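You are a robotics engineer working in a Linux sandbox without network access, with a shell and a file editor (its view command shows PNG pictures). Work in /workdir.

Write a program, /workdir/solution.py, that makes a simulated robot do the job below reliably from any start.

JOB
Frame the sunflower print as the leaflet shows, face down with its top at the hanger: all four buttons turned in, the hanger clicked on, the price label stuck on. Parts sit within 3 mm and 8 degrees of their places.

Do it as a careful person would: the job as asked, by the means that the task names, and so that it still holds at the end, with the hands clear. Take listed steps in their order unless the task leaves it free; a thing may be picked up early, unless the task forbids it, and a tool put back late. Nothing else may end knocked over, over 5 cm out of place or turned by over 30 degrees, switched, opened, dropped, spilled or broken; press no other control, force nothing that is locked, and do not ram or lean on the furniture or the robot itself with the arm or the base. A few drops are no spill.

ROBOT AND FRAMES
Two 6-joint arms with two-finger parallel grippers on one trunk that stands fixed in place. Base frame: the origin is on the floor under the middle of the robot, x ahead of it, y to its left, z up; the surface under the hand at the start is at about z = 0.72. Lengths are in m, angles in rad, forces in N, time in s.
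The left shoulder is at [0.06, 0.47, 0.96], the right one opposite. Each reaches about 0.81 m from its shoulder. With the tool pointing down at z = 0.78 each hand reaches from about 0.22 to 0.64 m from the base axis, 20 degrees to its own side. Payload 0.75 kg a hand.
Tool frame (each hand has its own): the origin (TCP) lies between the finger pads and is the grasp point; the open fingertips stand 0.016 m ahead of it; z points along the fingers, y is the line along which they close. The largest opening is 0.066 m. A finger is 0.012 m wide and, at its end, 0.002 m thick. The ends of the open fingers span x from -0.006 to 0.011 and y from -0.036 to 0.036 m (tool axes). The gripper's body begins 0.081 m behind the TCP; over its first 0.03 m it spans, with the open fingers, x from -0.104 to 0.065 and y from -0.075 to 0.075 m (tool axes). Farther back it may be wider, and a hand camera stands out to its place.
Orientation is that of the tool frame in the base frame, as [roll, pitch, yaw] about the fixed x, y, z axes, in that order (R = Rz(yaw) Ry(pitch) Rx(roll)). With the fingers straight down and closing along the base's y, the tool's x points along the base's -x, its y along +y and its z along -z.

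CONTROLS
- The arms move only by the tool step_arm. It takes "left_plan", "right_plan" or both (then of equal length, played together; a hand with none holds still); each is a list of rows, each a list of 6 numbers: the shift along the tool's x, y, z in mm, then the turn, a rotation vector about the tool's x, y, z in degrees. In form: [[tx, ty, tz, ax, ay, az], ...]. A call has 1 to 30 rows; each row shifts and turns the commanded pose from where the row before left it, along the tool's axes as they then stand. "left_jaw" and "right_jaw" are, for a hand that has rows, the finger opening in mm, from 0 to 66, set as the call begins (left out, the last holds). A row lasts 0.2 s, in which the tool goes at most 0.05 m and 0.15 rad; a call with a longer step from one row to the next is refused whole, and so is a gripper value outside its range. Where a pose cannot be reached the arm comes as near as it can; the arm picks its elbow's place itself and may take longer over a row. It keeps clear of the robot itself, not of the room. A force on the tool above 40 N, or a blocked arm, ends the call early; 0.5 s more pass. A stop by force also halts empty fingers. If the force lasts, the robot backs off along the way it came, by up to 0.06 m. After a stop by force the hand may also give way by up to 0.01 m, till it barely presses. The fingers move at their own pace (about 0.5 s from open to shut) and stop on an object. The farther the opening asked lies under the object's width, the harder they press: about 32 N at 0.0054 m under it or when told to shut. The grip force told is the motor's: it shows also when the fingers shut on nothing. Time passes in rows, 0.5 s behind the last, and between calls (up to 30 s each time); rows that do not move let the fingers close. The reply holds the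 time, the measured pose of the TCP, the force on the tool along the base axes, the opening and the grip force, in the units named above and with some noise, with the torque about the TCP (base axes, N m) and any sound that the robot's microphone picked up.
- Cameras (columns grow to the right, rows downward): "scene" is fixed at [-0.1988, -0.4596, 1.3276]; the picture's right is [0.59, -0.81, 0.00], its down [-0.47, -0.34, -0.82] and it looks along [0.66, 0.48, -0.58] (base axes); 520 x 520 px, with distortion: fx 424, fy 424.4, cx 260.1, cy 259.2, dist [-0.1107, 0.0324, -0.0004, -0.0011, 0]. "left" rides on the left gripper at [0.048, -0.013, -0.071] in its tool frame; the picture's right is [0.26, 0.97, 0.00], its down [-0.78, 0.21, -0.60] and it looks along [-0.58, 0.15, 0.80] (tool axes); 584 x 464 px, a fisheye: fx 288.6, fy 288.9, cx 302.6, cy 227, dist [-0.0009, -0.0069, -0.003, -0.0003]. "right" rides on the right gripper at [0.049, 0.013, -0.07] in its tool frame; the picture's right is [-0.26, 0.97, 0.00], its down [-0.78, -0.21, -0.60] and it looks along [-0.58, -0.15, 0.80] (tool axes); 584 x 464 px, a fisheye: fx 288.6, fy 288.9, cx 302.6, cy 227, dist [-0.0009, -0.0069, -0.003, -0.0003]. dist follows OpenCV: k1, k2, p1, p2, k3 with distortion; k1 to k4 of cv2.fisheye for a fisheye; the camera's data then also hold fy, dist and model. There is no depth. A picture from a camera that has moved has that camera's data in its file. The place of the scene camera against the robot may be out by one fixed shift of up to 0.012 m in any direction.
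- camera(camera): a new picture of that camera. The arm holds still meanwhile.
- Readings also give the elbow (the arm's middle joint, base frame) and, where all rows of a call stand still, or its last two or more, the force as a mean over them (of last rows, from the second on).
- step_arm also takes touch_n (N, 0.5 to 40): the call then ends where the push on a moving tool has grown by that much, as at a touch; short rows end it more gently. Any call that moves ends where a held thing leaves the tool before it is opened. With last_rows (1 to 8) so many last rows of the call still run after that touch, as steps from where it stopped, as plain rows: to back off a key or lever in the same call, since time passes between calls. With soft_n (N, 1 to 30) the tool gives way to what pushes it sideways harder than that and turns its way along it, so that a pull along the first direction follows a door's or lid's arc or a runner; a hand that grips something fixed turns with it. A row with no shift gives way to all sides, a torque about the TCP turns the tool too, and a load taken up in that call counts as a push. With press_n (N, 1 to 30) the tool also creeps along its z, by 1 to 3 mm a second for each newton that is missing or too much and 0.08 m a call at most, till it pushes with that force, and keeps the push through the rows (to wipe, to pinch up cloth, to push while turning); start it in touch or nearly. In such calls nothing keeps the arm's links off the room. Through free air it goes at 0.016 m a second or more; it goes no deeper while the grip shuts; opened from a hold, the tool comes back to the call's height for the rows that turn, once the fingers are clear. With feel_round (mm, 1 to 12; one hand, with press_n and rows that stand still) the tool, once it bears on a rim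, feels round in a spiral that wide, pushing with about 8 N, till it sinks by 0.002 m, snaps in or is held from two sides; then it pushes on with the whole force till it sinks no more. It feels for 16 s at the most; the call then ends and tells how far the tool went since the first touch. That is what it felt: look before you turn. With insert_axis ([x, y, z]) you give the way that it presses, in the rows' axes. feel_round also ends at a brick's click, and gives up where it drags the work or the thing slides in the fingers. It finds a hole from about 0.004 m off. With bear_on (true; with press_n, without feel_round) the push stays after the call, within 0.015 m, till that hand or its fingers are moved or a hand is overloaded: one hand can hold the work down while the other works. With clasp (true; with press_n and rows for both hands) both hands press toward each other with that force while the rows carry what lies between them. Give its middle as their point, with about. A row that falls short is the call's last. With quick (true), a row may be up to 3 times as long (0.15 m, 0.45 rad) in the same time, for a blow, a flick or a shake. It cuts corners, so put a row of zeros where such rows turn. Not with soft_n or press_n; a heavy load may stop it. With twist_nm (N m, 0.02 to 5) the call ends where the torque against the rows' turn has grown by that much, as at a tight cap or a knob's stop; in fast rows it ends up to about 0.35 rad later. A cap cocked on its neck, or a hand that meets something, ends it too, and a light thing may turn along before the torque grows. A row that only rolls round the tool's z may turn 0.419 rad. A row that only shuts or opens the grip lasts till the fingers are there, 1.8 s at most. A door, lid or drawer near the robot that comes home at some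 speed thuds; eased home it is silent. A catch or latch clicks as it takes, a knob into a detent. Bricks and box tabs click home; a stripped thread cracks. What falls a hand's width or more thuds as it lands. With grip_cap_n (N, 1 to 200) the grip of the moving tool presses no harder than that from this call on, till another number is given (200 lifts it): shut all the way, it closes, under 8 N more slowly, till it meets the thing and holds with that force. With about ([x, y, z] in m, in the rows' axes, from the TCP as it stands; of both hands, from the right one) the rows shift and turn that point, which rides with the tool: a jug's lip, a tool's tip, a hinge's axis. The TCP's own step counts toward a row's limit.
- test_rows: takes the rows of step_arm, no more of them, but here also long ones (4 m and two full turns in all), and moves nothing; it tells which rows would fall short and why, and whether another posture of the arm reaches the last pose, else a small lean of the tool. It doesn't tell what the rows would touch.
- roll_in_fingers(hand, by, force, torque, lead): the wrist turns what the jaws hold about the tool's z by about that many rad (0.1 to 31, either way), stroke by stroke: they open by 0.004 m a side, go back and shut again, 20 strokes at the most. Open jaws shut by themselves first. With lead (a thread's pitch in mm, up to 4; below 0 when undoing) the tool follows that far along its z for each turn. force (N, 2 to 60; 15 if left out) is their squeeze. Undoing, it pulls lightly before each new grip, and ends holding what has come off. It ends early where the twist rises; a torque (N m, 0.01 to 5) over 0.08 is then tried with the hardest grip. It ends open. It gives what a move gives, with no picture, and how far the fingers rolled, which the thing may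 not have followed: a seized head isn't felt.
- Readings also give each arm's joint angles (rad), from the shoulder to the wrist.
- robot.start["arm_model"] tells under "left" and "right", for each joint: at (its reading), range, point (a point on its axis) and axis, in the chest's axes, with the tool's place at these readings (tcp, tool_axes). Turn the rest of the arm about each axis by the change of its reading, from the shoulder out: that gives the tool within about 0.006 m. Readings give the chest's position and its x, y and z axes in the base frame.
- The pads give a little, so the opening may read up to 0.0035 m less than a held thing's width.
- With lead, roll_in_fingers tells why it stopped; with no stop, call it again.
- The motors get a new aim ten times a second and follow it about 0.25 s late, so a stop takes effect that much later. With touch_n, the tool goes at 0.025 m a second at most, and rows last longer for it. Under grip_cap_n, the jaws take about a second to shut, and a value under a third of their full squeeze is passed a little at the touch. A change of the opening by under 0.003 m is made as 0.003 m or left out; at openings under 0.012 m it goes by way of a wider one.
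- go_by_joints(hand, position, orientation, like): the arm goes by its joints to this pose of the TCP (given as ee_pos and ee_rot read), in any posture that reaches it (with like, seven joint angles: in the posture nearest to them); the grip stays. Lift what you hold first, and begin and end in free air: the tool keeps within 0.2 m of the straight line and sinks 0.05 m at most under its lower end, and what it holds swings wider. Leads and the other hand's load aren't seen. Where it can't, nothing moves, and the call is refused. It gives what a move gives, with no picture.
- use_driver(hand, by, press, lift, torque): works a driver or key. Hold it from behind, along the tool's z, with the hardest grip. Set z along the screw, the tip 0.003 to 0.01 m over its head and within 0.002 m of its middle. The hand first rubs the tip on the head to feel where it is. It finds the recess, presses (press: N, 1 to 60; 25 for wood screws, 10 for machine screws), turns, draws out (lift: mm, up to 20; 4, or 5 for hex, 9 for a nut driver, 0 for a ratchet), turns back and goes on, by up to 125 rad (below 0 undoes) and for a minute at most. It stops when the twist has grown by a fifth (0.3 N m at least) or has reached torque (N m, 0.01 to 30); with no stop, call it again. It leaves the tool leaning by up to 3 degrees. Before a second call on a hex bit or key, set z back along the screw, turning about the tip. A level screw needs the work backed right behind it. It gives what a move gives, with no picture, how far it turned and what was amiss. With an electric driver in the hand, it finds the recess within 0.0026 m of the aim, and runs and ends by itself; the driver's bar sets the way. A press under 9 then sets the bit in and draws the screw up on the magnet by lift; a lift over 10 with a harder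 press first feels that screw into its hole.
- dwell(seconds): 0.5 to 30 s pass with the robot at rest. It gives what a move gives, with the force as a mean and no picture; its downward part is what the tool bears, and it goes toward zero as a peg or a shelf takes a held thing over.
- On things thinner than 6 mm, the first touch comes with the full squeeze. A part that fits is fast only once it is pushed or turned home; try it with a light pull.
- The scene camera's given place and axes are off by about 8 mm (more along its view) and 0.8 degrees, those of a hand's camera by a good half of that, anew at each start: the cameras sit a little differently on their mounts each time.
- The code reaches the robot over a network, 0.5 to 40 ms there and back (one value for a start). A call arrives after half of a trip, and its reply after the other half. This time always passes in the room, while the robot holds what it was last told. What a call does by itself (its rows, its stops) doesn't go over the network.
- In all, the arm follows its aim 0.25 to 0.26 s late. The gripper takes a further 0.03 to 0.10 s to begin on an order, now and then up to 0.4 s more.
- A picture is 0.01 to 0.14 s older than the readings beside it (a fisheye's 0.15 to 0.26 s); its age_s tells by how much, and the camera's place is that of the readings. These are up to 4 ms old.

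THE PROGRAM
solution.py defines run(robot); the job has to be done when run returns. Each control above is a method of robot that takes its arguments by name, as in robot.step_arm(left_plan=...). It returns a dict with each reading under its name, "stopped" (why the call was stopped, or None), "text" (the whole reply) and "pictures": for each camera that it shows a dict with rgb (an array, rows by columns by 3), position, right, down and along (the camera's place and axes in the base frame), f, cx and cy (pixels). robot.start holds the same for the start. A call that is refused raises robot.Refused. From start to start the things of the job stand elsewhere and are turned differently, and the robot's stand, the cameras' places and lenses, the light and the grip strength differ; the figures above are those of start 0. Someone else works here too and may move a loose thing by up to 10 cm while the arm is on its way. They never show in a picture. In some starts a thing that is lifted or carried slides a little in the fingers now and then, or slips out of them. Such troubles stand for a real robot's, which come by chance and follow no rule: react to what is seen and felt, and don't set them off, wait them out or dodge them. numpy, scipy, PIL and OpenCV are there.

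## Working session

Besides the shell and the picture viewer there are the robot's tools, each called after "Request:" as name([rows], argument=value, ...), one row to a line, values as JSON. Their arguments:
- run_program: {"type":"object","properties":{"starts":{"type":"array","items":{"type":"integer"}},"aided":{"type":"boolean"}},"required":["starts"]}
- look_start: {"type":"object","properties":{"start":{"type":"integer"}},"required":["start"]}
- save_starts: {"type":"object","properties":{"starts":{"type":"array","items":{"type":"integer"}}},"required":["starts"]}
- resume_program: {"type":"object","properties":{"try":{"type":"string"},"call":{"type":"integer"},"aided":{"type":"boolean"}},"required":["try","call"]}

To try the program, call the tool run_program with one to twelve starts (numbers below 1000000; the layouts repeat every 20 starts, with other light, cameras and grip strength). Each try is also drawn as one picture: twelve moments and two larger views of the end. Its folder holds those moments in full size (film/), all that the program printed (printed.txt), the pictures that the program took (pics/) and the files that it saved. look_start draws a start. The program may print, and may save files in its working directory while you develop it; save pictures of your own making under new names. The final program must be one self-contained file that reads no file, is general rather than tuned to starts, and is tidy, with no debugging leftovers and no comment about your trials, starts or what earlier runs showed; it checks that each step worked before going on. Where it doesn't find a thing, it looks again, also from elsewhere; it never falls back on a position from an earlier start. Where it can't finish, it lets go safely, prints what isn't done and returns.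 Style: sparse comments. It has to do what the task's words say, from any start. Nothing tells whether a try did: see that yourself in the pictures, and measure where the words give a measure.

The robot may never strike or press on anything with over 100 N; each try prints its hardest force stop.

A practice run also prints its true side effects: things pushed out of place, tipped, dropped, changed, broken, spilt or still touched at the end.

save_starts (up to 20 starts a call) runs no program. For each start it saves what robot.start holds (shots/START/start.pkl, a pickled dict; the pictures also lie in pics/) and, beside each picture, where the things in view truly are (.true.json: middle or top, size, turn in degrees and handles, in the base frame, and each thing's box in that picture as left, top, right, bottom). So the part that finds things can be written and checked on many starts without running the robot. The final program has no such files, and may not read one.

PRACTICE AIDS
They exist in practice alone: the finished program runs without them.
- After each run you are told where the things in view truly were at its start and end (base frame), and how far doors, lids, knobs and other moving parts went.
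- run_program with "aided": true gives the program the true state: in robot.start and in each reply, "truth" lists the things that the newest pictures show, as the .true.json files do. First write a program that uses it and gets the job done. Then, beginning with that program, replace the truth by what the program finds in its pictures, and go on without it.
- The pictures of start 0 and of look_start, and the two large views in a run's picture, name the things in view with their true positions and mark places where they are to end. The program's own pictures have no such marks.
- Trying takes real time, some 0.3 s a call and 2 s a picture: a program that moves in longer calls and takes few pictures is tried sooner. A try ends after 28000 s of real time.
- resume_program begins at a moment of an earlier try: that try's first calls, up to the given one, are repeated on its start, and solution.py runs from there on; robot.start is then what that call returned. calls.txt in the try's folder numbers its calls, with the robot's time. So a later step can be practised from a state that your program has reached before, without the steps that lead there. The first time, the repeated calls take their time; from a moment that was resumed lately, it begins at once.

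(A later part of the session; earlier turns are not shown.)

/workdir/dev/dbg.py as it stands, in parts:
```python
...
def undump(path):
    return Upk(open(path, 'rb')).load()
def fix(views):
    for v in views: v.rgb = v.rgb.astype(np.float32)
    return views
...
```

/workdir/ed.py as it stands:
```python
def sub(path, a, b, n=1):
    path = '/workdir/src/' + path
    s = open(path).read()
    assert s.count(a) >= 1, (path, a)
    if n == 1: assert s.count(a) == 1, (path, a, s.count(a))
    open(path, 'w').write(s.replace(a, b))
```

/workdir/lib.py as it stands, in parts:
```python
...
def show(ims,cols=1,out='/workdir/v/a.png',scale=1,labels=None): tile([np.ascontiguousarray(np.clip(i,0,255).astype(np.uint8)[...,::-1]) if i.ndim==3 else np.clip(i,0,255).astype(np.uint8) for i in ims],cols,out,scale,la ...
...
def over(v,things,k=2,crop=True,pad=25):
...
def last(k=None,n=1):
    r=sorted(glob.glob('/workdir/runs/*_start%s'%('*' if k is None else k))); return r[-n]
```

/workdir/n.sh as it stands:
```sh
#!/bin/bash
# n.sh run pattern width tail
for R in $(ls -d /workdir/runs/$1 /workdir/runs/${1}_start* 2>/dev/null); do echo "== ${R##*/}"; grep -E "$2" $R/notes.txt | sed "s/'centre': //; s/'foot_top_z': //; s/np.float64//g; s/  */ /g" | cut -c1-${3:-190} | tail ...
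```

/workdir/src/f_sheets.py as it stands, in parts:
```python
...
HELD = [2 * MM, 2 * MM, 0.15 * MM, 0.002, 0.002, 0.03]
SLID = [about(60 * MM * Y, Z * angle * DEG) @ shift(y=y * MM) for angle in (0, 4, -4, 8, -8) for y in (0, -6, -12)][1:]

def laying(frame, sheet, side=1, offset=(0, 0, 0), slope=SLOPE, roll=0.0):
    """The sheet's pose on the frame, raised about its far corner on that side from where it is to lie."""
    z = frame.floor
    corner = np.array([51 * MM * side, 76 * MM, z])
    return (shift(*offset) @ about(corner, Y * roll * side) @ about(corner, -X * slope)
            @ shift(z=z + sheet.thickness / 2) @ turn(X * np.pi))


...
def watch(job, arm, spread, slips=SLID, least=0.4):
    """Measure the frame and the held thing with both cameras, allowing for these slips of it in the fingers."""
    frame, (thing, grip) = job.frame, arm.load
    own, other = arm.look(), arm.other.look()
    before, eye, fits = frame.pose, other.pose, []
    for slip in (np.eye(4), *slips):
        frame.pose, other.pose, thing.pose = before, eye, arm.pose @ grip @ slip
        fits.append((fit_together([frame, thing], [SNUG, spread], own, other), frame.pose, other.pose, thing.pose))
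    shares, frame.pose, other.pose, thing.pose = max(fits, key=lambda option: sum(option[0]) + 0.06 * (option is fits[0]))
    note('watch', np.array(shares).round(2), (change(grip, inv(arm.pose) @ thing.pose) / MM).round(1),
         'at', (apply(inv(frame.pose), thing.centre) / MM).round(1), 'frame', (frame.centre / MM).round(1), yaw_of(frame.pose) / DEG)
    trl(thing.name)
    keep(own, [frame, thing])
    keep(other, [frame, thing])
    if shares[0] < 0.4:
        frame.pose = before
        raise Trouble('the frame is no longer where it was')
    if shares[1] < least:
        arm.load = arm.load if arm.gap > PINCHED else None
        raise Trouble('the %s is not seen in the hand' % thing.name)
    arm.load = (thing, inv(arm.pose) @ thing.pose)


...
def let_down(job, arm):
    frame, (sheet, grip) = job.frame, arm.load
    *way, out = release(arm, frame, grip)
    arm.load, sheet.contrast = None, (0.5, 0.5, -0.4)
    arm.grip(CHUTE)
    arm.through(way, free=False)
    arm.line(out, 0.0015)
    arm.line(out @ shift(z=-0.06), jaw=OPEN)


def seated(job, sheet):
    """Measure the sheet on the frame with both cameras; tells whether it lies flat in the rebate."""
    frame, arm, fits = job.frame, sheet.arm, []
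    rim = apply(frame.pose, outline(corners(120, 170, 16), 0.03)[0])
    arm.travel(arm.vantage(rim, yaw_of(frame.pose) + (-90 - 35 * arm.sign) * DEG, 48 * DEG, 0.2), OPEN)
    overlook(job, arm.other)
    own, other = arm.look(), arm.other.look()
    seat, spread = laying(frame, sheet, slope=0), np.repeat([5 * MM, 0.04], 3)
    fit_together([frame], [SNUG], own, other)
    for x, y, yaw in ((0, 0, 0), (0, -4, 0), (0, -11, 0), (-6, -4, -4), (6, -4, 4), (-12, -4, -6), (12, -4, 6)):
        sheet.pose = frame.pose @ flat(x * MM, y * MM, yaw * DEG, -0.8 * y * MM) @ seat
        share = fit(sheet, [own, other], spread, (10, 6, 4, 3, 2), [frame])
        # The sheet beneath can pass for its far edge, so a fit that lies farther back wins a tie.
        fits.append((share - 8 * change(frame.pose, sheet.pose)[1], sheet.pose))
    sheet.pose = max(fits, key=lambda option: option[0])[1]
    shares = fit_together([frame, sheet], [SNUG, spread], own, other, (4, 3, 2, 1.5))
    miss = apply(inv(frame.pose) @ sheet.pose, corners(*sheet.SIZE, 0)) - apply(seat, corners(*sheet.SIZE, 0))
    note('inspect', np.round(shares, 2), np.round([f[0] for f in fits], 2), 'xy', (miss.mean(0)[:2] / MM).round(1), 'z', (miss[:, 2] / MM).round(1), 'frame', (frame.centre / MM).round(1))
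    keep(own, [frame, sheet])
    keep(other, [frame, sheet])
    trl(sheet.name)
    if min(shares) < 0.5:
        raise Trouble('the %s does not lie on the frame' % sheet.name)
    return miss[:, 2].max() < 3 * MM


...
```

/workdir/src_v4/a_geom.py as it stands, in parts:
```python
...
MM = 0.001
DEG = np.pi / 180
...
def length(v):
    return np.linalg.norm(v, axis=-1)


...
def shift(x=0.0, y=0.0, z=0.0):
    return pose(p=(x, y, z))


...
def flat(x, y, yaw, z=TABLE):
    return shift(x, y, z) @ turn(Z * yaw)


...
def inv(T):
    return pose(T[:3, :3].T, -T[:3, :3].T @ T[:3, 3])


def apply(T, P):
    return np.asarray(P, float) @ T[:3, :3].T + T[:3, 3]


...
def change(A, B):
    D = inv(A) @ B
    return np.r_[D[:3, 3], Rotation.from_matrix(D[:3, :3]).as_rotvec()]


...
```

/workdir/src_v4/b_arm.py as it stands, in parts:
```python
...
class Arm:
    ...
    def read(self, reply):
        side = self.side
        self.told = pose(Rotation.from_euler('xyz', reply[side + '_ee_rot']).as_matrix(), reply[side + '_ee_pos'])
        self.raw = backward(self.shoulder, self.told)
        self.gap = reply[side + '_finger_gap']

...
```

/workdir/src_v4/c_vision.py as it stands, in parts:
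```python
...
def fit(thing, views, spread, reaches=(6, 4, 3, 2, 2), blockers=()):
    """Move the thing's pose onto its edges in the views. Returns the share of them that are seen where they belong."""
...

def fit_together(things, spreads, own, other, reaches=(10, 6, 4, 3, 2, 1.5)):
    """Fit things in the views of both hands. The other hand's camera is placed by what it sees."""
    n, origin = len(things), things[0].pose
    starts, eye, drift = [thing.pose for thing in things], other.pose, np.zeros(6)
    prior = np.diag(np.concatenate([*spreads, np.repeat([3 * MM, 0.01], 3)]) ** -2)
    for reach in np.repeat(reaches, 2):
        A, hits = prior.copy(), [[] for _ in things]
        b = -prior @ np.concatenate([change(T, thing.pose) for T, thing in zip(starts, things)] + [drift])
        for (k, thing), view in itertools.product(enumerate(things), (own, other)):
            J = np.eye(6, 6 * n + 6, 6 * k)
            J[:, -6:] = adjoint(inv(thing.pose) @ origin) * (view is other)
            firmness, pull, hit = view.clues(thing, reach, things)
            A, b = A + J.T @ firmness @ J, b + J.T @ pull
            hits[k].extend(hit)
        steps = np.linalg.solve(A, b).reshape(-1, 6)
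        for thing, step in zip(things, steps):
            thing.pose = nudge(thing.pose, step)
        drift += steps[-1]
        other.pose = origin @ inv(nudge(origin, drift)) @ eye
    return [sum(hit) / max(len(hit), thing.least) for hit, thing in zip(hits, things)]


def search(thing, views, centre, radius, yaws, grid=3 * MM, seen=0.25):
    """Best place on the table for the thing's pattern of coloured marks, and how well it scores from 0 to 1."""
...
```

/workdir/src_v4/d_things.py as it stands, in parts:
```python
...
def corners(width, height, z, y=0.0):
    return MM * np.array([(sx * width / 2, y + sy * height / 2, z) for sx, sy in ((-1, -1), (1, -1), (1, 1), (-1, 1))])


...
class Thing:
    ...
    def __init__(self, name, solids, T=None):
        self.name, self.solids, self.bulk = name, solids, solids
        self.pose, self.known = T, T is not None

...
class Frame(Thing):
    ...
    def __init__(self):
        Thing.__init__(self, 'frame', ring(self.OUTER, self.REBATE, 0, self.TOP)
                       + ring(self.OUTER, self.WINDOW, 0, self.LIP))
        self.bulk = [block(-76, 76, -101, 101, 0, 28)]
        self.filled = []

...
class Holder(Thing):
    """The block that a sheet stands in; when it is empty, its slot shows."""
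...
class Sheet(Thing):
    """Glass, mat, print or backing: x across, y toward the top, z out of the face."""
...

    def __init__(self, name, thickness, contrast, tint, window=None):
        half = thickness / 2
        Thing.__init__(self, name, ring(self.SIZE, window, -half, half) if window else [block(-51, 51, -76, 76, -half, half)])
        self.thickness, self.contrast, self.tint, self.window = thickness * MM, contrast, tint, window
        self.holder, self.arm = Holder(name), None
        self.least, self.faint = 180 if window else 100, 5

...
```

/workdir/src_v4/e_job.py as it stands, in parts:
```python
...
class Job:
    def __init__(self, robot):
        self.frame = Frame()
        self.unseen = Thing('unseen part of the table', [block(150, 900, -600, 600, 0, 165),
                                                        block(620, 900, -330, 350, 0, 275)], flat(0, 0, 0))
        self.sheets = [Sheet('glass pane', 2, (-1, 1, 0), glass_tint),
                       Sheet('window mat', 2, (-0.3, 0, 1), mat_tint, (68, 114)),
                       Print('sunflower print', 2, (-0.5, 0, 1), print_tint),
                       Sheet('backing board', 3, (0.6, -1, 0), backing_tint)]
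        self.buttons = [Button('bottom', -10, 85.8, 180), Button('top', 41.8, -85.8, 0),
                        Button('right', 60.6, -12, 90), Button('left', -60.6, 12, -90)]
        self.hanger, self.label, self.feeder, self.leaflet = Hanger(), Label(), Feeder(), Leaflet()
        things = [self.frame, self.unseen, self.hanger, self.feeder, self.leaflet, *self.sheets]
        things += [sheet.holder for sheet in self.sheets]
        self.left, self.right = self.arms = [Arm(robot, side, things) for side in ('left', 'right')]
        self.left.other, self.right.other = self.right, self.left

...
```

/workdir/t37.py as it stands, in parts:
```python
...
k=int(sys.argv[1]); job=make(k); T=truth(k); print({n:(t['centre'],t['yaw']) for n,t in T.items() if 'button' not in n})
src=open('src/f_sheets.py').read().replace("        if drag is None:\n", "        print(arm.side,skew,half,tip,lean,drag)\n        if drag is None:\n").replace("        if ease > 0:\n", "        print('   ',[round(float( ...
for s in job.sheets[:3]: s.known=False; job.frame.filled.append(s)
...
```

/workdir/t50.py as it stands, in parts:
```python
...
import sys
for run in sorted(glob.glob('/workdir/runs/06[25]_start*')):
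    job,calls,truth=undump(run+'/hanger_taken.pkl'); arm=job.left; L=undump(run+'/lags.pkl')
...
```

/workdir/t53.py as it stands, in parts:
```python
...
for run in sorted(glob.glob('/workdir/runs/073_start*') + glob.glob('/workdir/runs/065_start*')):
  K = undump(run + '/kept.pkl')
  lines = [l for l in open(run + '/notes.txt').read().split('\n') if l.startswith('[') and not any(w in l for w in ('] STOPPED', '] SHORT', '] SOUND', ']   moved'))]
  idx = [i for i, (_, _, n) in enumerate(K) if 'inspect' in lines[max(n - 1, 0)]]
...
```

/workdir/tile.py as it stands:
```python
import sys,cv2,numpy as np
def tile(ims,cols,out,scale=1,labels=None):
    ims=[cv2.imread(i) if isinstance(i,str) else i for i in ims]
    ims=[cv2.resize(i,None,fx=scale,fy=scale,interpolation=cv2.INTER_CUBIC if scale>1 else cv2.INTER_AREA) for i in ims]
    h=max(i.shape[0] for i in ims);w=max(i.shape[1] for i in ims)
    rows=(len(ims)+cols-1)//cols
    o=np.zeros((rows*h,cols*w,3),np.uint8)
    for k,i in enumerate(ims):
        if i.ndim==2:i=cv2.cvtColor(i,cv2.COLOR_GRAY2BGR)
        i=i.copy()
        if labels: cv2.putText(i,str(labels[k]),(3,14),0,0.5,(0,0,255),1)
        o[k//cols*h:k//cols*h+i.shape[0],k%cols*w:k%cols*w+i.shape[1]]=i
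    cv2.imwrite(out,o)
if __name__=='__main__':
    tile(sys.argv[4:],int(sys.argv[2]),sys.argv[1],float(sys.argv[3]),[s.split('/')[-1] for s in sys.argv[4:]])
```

```bash
cd /workdir && ./n.sh 075 'inspect|coax|true in' 170; cat > t54.py <<'EOF'
from lib import *
ims = []
for run, c, start in (('073_start147', 92, (3.3, -5.9, 6.3)), ('073_start147', 259, (0, -8, 3))):
  run = '/workdir/runs/' + run
  K = undump(run + '/kept.pkl')
  lines = [l for l in open(run + '/notes.txt').read().split('\n') if l.startswith('[') and not any(w in l for w in ('] STOPPED', '] SHORT', '] SOUND', ']   moved'))]
  calls = [int(lines[max(n - 1, 0)][1:].split()[0]) for _, _, n in K]
  (own, things, _), (other, _, _) = [k for k, cc in zip(K, calls) if cc == c][:2]
  fix([own, other]); frame, sheet = things
  sheet.pose = frame.pose @ shift(*MM * np.array(start)) @ laying(frame, sheet, slope=0)
  print(fit(sheet, [own, other], np.repeat([5 * MM, 0.04], 3), (10, 6, 4, 3, 2), [frame]), apply(inv(frame.pose), sheet.centre) / MM)
  ims += [over(v, [sheet], 2) for v in (own, other)]
show(ims, 2)
EOF
rm -f v/a.png; python t54.py
```

```text
== 075_start159
[226 501s] inspect [0.79 0.76] [0.73 0.73 0.53 0.73 0.74 0.74 0.73] xy [0.8 0.5] z [-1.8 -0.6 15.7 14.4] frame [413.4 4.9 720.3]
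[226 501s] true in frame backing board [ 1.1 -16. 22. ] 1.000 6 [0.732, 0.752] [0.403, 0.002, 0.728] -94.000
[238 526s] coax [-0. -1. -0.] 75.324 True [ -7.2793 -79.9782 28.0661] [ 0. -78.604 16. ]
[243 539s] inspect [0.84 0.76] [0.74 0.74 0.57 0.74 0.74 0.74 0.74] xy [1.2 1. ] z [-1.4 -2.5 14.6 15.6] frame [413.4 5.4 719.8]
[243 539s] true in frame backing board [ 1. -15. 22.] 1.000 6 [0.732, 0.752] [0.403, 0.002, 0.728] -94.000
[248 559s] coax [1. 0. 0.] 53.302 False [57.9227 0.7828 16.7928] [56.679 0. 15. ]
[254 574s] inspect [0.82 0.75] [0.74 0.74 0.65 0.74 0.74 0.74 0.75] xy [-1.3 0.5] z [-2.3 0.1 16.7 14.3] frame [414.2 5.4 719.8]
[254 574s] true in frame backing board [ -0. -14. 22.] 0.000 6 [0.732, 0.752] [0.403, 0.003, 0.728] -94.000
[267 600s] coax [-0. -1. -0.] 75.284 True [ -6.7919 -80.5903 28.7065] [ 0. -78.604 16.5 ]
[272 613s] inspect [0.94 0.52] [0.53 0.53 0.61 0.54 0.55 0.48 0.55] xy [ 1.9 -11.3] z [ 3.4 7. 12.1 8.5] frame [413.5 5.8 719.7]
[272 613s] true in frame backing board [ -0.1 -13. 22. ] 1.000 7 [0.731, 0.752] [0.403, 0.003, 0.728] -94.000
[285 641s] coax [1. 0. 0.] 53.004 False [58.3946 0.6942 16.6631] [56.679 -0. 14. ]
[291 656s] inspect [0.97 0.72] [0.54 0.51 0.82 0.56 0.53 0.48 0.53] xy [ -1.6 -12.5] z [-0.6 13.3 18.7 4.8] frame [414.2 5.5 719.9]
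[291 656s] true in frame backing board [ -1.1 -13.1 22. ] 1.000 7 [0.731, 0.752] [0.403, 0.003, 0.728] -94.000
[297 676s] coax [-0. -1. -0.] 88.739 False [ 0.227 -82.3908 17.0223] [ 0. -81.604 16. ]
[302 689s] inspect [0.9 0.91] [0.91 0.92 0.92 0.92 0.92 0.92 0.92] xy [-0.1 -2.7] z [0.4 0.3 4.7 4.8] frame [415.9 6.1 720.3]
[302 689s] true in frame backing board [ 0.2 -3. 15. ] -1.000 2 [0.732, 0.739] [0.405, 0.003, 0.728] -93.000
[306 706s] coax [-0. -1. -0.] 78.766 True [ -0.9948 -78.6234 16.9071] [ 0. -78.604 15. ]
[311 720s] inspect [0.86 1. ] [1. 0.99 0.99 0.99 1. 0.99 1. ] xy [ 0. -0.2] z [ 0.5 0.2 -0.4 -0.1] frame [416. 6.3 720. ]
[311 720s] true in frame backing board [ 0. 0. 13.] -1.000 0 [0.732, 0.735] [0.406, 0.003, 0.728] -93.000
0.7761194029850746 [ 3.1613 -0.1326  9.1389]
0.6577380952380952 [-0.6658 -6.9265 17.1337]
```

View /workdir/v/a.png

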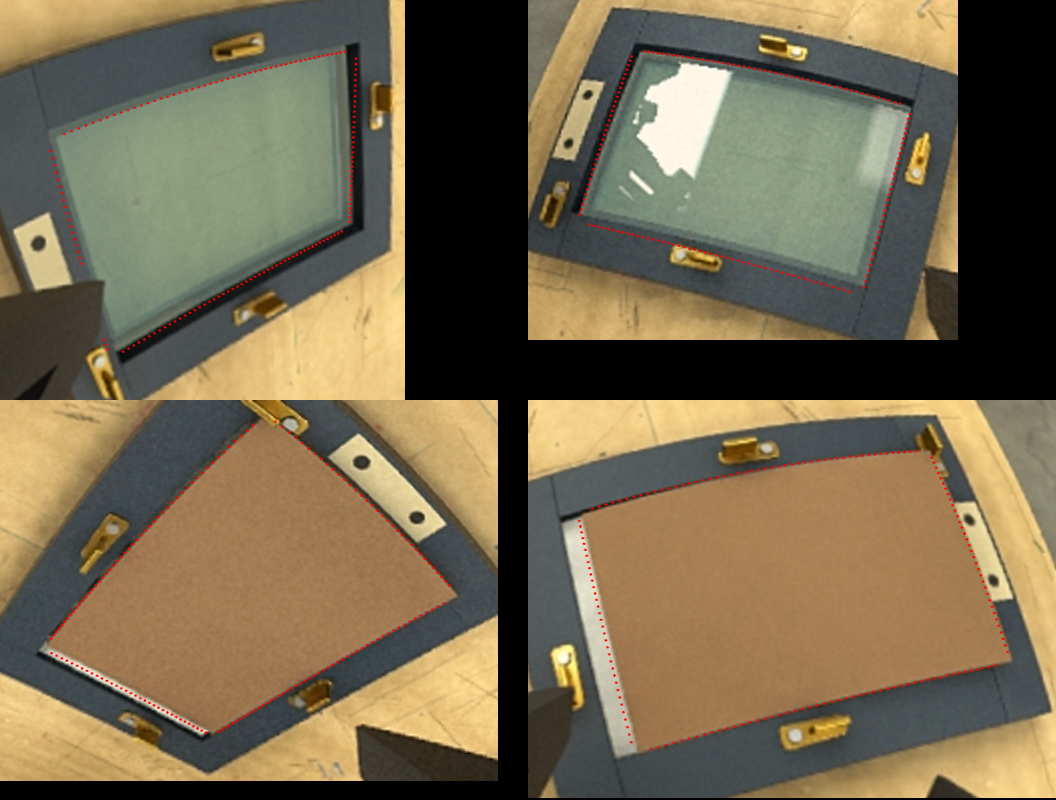

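```bash
cd /workdir && python - <<'EOF'
from ed import sub
sub('f_sheets.py', """    for x, y, yaw in ((0, 0, 0), (0, -4, 0), (0, -11, 0), (-6, -4, -4), (6, -4, 4), (-12, -4, -6), (12, -4, 6)):
        sheet.pose = frame.pose @ flat(x * MM, y * MM, yaw * DEG, -0.8 * y * MM) @ seat
        share = fit(sheet, [own, other], spread, (10, 6, 4, 3, 2), [frame])
        # The sheet beneath can pass for its far edge, so a fit that lies farther back wins a tie.
        fits.append((share - 8 * change(frame.pose, sheet.pose)[1], sheet.pose))
""", """    for x, y, yaw, slope in ASTRAY:
        sheet.pose = frame.pose @ flat(x * MM, y * MM, yaw * DEG, 0) @ laying(frame, sheet, slope=slope * DEG)
        fits.append((fit(sheet, [own, other], spread, (10, 6, 4, 3, 2), [frame]), sheet.pose))
""")
sub('f_sheets.py', """SLID = [""", """ASTRAY = [(0, 0, 0, 0), (0, -4, 0, 3), (0, -10, 0, 3), (0, -10, 0, 6), (0, -17, 0, 6),
          (-6, -4, -4, 3), (6, -4, 4, 3), (-12, -4, -6, 3), (12, -4, 6, 3)]
SLID = [""")
sub('f_sheets.py', "arm.load, sheet.contrast = None, (0.5, 0.5, -0.4)", "arm.load, sheet.contrast = None, sheet.laid")
sub('d_things.py', """    def __init__(self, name, thickness, contrast, tint, window=None):
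""", """    def __init__(self, name, thickness, contrast, tint, window=None, laid=(0.5, 0.5, -0.4)):
""")
sub('d_things.py', """        self.holder, self.arm = Holder(name), None
""", """        self.holder, self.arm, self.laid = Holder(name), None, laid
""")
sub('e_job.py', "Sheet('backing board', 3, (0.6, -1, 0), backing_tint)]", "Sheet('backing board', 3, (0.6, -1, 0), backing_tint, laid=(0.8, -0.1, -0.7))]")
EOF
cat > t53.py <<'EOF'
from lib import *
import sys, time, re
for run in sorted(glob.glob('/workdir/runs/07[35]_start*') + glob.glob('/workdir/runs/06[25]_start*')):
  K = undump(run + '/kept.pkl')
  lines = [l for l in open(run + '/notes.txt').read().split('\n') if l.startswith('[') and not any(w in l for w in ('] STOPPED', '] SHORT', '] SOUND', ']   moved'))]
  idx = [i for i, (_, _, n) in enumerate(K) if 'inspect' in lines[max(n - 1, 0)]]
  for i in idx[::2]:
    (own, things, n), (other, _, _) = K[i], K[i + 1]
    fix([own, other]); frame, sheet = things
    if 'backing' in sheet.name: sheet.contrast = (0.8, -0.1, -0.7)
    true = np.array(re.search(r'frame [a-z ]+\[([^\]]*)\]', lines[n]).group(1).split(), float)
    old = apply(inv(frame.pose), sheet.centre) / MM
    seat, spread, fits = laying(frame, sheet, slope=0), np.repeat([5 * MM, 0.04], 3), []
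    for x, y, yaw, slope in ASTRAY:
        sheet.pose = frame.pose @ flat(x * MM, y * MM, yaw * DEG, 0) @ laying(frame, sheet, slope=slope * DEG)
        share = fit(sheet, [own, other], spread, (10, 6, 4, 3, 2), [frame])
        fits.append((share, apply(inv(frame.pose), sheet.centre) / MM, (apply(inv(frame.pose) @ sheet.pose, corners(*sheet.SIZE, 0)) - apply(seat, corners(*sheet.SIZE, 0)))[:, 2].max() / MM))
    b = max(fits, key=lambda o: o[0]); rest = max([f[0] for f in fits if length(f[1] - b[1]) > 3], default=0)
    flat_true = true[2] < seat[2, 3] / MM + 1
    if length(b[1] - true) > 2.5 or b[0] - rest < 0.08 or (b[2] < 2) != flat_true or length(old - true) > 3: print(run[-12:], sheet.name[:7], 'true', true, 'old', old.round(1), 'new', b[1].round(1), round(b[0], 2), round(rest, 2), 'z', b[2].round(1))
EOF
python t53.py | sed 's/  */ /g'
```

```text
062_start107 glass p true [0. 0. 6.] old [ 0. -0. 7.3] new [ 3.4 -5.8 13.1] 0.96 0.95 z 7.0
062_start107 window true [ 0. -0. 9.] old [ 0.2 -1. 10.3] new [ 0.2 -1. 10.4] 0.9 0.71 z 2.0
062_start109 backing true [ 0.7 -16. 22. ] old [ 1. 1.4 20.2] new [ 1.3 -15.8 22.2] 0.85 0.73 z 18.2
062_start109 backing true [ -0.3 -15. 22. ] old [-1.1 0.6 20.6] new [ -0.8 -15. 22.1] 0.87 0.71 z 18.2
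062_start109 backing true [-0.3 -8. 16. ] old [-0.1 0.3 15.8] new [ 0.1 -7.8 16.4] 0.92 0 z 7.0
062_start110 glass p true [-1. 0. 6.] old [-0.4 0.3 6.9] new [-0.5 0.3 6.9] 1.0 0.95 z 0.7
062_start111 glass p true [0. 0. 6.] old [ 0.1 -0.1 6.9] new [ 0.1 -0.1 6.9] 1.0 0.92 z 0.3
062_start115 glass p true [0. 0. 6.] old [-0.1 0. 7.1] new [-0.1 0. 7.1] 1.0 0.98 z 0.6
062_start116 glass p true [-1. 1. 6.] old [-0.4 0.3 6.9] new [-0.4 0.3 6.9] 1.0 0.94 z 0.7
062_start117 glass p true [0. 1. 6.] old [-0.2 0.3 7. ] new [-0.2 0.3 7. ] 1.0 0.98 z 0.5
062_start118 glass p true [-0. 0. 6.] old [-0. 0. 6.9] new [-0. 0. 6.9] 1.0 0.95 z 0.3
062_start119 glass p true [0. 0. 6.] old [-0.7 0.3 6.9] new [-0.6 0.3 6.9] 1.0 0.97 z 0.3
065_start121 glass p true [1. 0. 6.] old [0.1 0.1 7.1] new [0.1 0.1 7. ] 1.0 0.94 z 0.6
065_start121 window true [0. 0. 9.] old [ 0.5 0. 10. ] new [ 0.5 -0.1 10.1] 0.9 0.66 z 2.1
065_start122 glass p true [-1. 0. 6.] old [-0.3 0.1 7.1] new [-0.3 0.1 7.1] 1.0 0.96 z 0.8
065_start123 glass p true [-0. 1. 6.] old [-0.2 0.4 6.9] new [-0.2 0.4 6.9] 1.0 0.97 z 0.4
065_start125 glass p true [1. 1. 6.] old [0.6 0.4 7. ] new [0.6 0.4 7. ] 1.0 0.95 z 0.8
065_start126 glass p true [1. 1. 6.] old [ 0.4 -0.1 6.9] new [ 0.4 -0.1 6.9] 0.99 0.93 z 0.3
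065_start128 glass p true [-0. 0. 6.] old [-0. 0.2 7.4] new [-0. 0.2 7.4] 1.0 0.96 z 0.9
065_start128 window true [1. 1. 9.] old [ 0.3 0.1 10.2] new [ 0.3 0.1 10.2] 0.87 0.66 z 2.2
065_start132 glass p true [0. 0. 6.] old [-1.3 0. 7.3] new [-1.3 0. 7.3] 0.9 0.87 z 1.4
065_start132 window true [ 0. -0. 9.] old [ 0.1 0.2 10. ] new [ 0.1 0.1 10.1] 0.86 0.73 z 2.4
065_start134 glass p true [-1. 0. 6.] old [-0.7 0.2 6.8] new [-0.7 0.2 6.8] 1.0 0.96 z 0.3
073_start140 glass p true [-0. 0. 6.] old [ 0.1 -0.2 6.9] new [ 0.1 -0.2 6.9] 1.0 0.97 z 0.4
073_start141 window true [0. 0. 9.] old [ 0.2 -0.2 9.9] new [ 0.2 -0.2 10. ] 0.86 0.7 z 2.0
073_start146 glass p true [ 1. -0. 6.] old [0.5 0.2 7.2] new [0.5 0.2 7.2] 0.99 0.94 z 0.7
073_start147 glass p true [0. 1. 6.] old [-0.5 0. 6.9] new [-0.5 0. 6.9] 1.0 0.97 z 0.5
073_start147 backing true [ 0.3 -15. 22. ] old [-0.1 0.8 19.9] new [ 0. -15.3 21.8] 0.83 0.77 z 17.4
073_start147 backing true [ 0.1 -8. 16. ] old [-0.9 0.4 15.8] new [-0.7 -7.9 16.5] 0.93 0.74 z 7.1
073_start150 glass p true [0. 0. 6.] old [-0.2 0.4 6.8] new [-0.5 0.3 6.8] 1.0 0.97 z 0.7
073_start151 glass p true [-1. -0. 6.] old [-0.6 0.1 7.2] new [-0.6 0.1 7.2] 1.0 0.99 z 0.6
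073_start151 window true [0. 0. 9.] old [ 0.4 -0. 10.1] new [ 0.4 -0. 10.2] 0.89 0.65 z 2.2
073_start153 glass p true [0. 0. 6.] old [-0.7 0.1 6.8] new [-0.7 0.1 6.8] 1.0 0.97 z 0.3
073_start156 glass p true [0. 0. 6.] old [-0.2 0.1 6.8] new [-0.2 0.1 6.8] 1.0 0.96 z 0.5
073_start157 glass p true [-1. 0. 6.] old [-0.4 0.4 6.8] new [-0.4 0.4 6.8] 1.0 0.97 z 0.5
073_start159 glass p true [-1. -0. 6.] old [-0.6 0.2 7. ] new [-0.6 0.2 7. ] 1.0 0.97 z 0.5
073_start159 window true [0. 0. 9.] old [ 0.3 -0.1 10. ] new [ 0.3 -0.2 10.1] 0.89 0.61 z 2.1
073_start159 backing true [ -0.4 -11. 22. ] old [-1. 0. 20.6] new [ -0.9 -11. 21.6] 0.92 0.78 z 17.0
073_start159 backing true [ 1.6 -11.9 22. ] old [ 1.6 -0.3 21.1] new [ 1.6 -12. 22. ] 0.95 0 z 17.3
073_start159 backing true [ -0.4 -11. 22. ] old [-1.5 -0.1 21. ] new [ -1.3 -11.5 22. ] 0.95 0 z 17.4
073_start159 backing true [ 2.6 -10.9 22. ] old [ 2.2 -0.3 21.1] new [ 2. -11.3 22.1] 0.93 0 z 17.4
073_start159 backing true [ -1.4 -11.1 22. ] old [-1.7 -0. 21.1] new [ -1.7 -11.4 22. ] 0.94 0.5 z 17.6
073_start159 backing true [ -0.4 -11. 22. ] old [-0.8 -1.4 21.5] new [ -0.8 -11.7 21.9] 0.9 0 z 16.7
075_start159 backing true [ 1.1 -16. 22. ] old [ 0.8 0.5 20.1] new [ 0.9 -15.9 21.9] 0.85 0.76 z 17.1
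075_start159 backing true [ 1. -15. 22.] old [ 1.2 1. 19.8] new [ 1.3 -15.2 21.6] 0.84 0.73 z 17.2
075_start159 backing true [ -0. -14. 22.] old [-1.3 0.5 20.4] new [ -1.2 -14.2 22. ] 0.84 0.76 z 17.6
```

```bash
cd /workdir && grep -l "inspect" runs/*/notes.txt | wc -l; for r in runs/*; do grep -A1 inspect $r/notes.txt 2>/dev/null | grep "true in frame glass" | grep -v " 6\.\s*\]" | sed "s|^|${r##*/} |" | cut -c1-110; done | head -20; cat > t55.py <<'EOF'
from lib import *
import sys, time, re
C = [(0.5, 0.5, -0.4), (-1, 1, 0), (-0.7, 1, 0), (-0.5, 1, -0.2), (-0.4, 0.8, 0.1)]
R = []
for run in sorted(glob.glob('/workdir/runs/07[35]_start*') + glob.glob('/workdir/runs/06[25]_start*')):
  K = undump(run + '/kept.pkl')
  lines = [l for l in open(run + '/notes.txt').read().split('\n') if l.startswith('[') and not any(w in l for w in ('] STOPPED', '] SHORT', '] SOUND', ']   moved'))]
  idx = [i for i, (_, _, n) in enumerate(K) if 'inspect' in lines[max(n - 1, 0)]]
  for i in idx[::2]:
    (own, things, n), (other, _, _) = K[i], K[i + 1]
    fix([own, other]); frame, sheet = things
    if 'glass' not in sheet.name: continue
    true = np.array(re.search(r'frame [a-z ]+\[([^\]]*)\]', lines[n]).group(1).split(), float)
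    row = []
    for sheet.contrast in C:
        fits = []
        for x, y, yaw, slope in ASTRAY:
            sheet.pose = frame.pose @ flat(x * MM, y * MM, yaw * DEG, 0) @ laying(frame, sheet, slope=slope * DEG)
            share = fit(sheet, [own, other], np.repeat([5 * MM, 0.04], 3), (10, 6, 4, 3, 2), [frame])
            fits.append((share, length(apply(inv(frame.pose), sheet.centre) / MM - true)))
        row += [max([f[0] for f in fits if f[1] < 2.8], default=0), max([f[0] for f in fits if f[1] >= 2.8], default=0)]
    R.append(row); print(run[-12:], true, np.round(row, 2))
R = np.array(R); print(R[:, ::2].min(0), (R[:, ::2] - R[:, 1::2]).min(0), (R[:, ::2] - R[:, 1::2]).mean(0))
EOF
python t55.py
```

```text
62
062_start107 [0. 0. 6.] [0.95 0.96 0.   0.38 0.98 0.96 0.98 0.96 0.95 0.96]
062_start109 [0. 1. 6.] [1.   0.85 0.59 0.35 1.   0.8  1.   0.8  1.   0.86]
062_start110 [-1.  0.  6.] [1.   0.95 0.59 0.65 1.   0.97 1.   0.97 1.   0.85]
062_start111 [0. 0. 6.] [1.   0.92 0.31 0.44 1.   0.88 1.   0.89 1.   0.93]
062_start113 [-1.  1.  6.] [1.   0.84 0.19 0.41 1.   0.85 1.   0.88 1.   0.84]
062_start115 [0. 0. 6.] [1.   0.98 0.21 0.47 1.   0.79 1.   0.87 1.   0.82]
062_start116 [-1.  1.  6.] [1.   0.94 0.55 0.51 1.   0.98 1.   0.83 1.   0.83]
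062_start117 [0. 1. 6.] [1.   0.98 0.28 0.36 1.   0.88 1.   0.97 1.   0.97]
062_start118 [-0.  0.  6.] [1.   0.95 0.58 0.45 1.   0.96 1.   0.97 1.   0.81]
062_start119 [0. 0. 6.] [1.   0.97 0.   0.34 1.   0.77 1.   0.81 1.   0.88]
065_start120 [-1. -0.  6.] [0.94 0.86 0.   0.28 0.95 0.89 0.95 0.88 0.94 0.9 ]
065_start121 [1. 0. 6.] [1.   0.94 0.   0.3  1.   0.87 1.   0.91 1.   0.95]
065_start122 [-1.  0.  6.] [1.   0.96 0.28 0.38 1.   0.96 1.   0.96 1.   0.96]
065_start123 [-0.  1.  6.] [1.   0.97 0.23 0.39 1.   0.95 1.   0.96 1.   0.96]
065_start124 [0. 1. 6.] [1.   0.83 0.15 0.5  1.   0.86 1.   0.86 1.   0.86]
065_start125 [1. 1. 6.] [1.   0.95 0.08 0.33 1.   0.94 1.   0.93 1.   0.95]
065_start126 [1. 1. 6.] [0.99 0.93 0.22 0.3  1.   0.96 1.   0.98 1.   0.97]
065_start128 [-0.  0.  6.] [1.   0.96 0.2  0.26 1.   0.89 1.   0.82 1.   0.97]
065_start132 [0. 0. 6.] [0.9  0.87 0.   0.45 0.9  0.76 0.87 0.79 0.89 0.87]
065_start134 [-1.  0.  6.] [1.   0.96 0.   0.39 1.   0.96 1.   0.95 1.   0.96]
073_start140 [-0.  0.  6.] [1.   0.97 0.05 0.42 1.   0.83 1.   0.96 1.   0.97]
073_start141 [0. 1. 6.] [1.   0.92 0.4  0.25 1.   0.97 1.   0.98 1.   0.97]
073_start146 [ 1. -0.  6.] [0.99 0.94 0.15 0.35 0.99 0.94 0.99 0.94 0.98 0.95]
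073_start147 [0. 1. 6.] [1.   0.97 0.   0.51 1.   0.96 1.   0.96 1.   0.96]
073_start150 [0. 0. 6.] [1.   0.97 0.22 0.26 1.   0.82 1.   0.94 1.   0.97]
073_start151 [-1. -0.  6.] [1.   0.99 0.   0.51 1.   0.84 1.   0.84 1.   0.99]
073_start153 [0. 0. 6.] [1.   0.97 0.25 0.27 1.   0.96 1.   0.96 1.   0.97]
073_start156 [0. 0. 6.] [1.   0.96 0.   0.53 1.   0.77 1.   0.96 1.   0.78]
073_start157 [-1.  0.  6.] [1.   0.97 0.   0.6  1.   0.98 1.   0.98 1.   0.99]
073_start159 [-1. -0.  6.] [1.   0.97 0.24 0.38 1.   0.97 1.   0.8  1.   0.82]
[0.9021 0.     0.8977 0.8717 0.893 ] [-0.0185 -0.5951  0.0112  0.0161 -0.0185] [ 0.0518 -0.2079  0.096   0.0823  0.0759]
```

```bash
cd /workdir && python - <<'EOF'
from ed import sub
sub('c_vision.py', """def fit_together(""", """def likeliest(fits):
    \"\"\"Of fits that begin with their shares, the best; the first, which is the expected one, wins a near tie.\"\"\"
    return max(fits, key=lambda option: np.sum(option[0]) + 0.05 * (option is fits[0]))


def fit_together(""")
sub('f_sheets.py', "max(fits, key=lambda option: sum(option[0]) + 0.06 * (option is fits[0]))", "likeliest(fits)")
sub('f_sheets.py', """    sheet.pose = max(fits, key=lambda option: option[0])[1]
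    shares = fit_together""", """    sheet.pose = likeliest(fits)[1]
    shares = fit_together""")
sub('f_sheets.py', "return miss[:, 2].max() < 3 * MM", "return miss[:, 2].max() < 0.65 * (frame.TOP * MM - frame.floor)")
sub('e_job.py', "Sheet('glass pane', 2, (-1, 1, 0), glass_tint)", "Sheet('glass pane', 2, (-1, 1, 0), glass_tint, laid=(-0.7, 1, 0))")
EOF
./build.sh full; grep -n "max(fits" src/*.py
```

```text
src/c_vision.py:158:    return max(fits, key=lambda option: np.sum(option[0]) + 0.05 * (option is fits[0]))
src/e_job.py:62:    share, frame.pose, frame.firmness = max(fits, key=lambda option: option[0])
src/e_job.py:136:    share, frame.pose = max(fits, key=lambda option: option[0])
src/f_sheets.py:58:        share, sheet.pose = max(fits, key=lambda option: option[0])
src/h_hanger.py:26:    share, T = max(fits, key=lambda option: option[0])
src/i_label.py:110:    share, label.pose = max(fits, key=lambda option: option[0])
```

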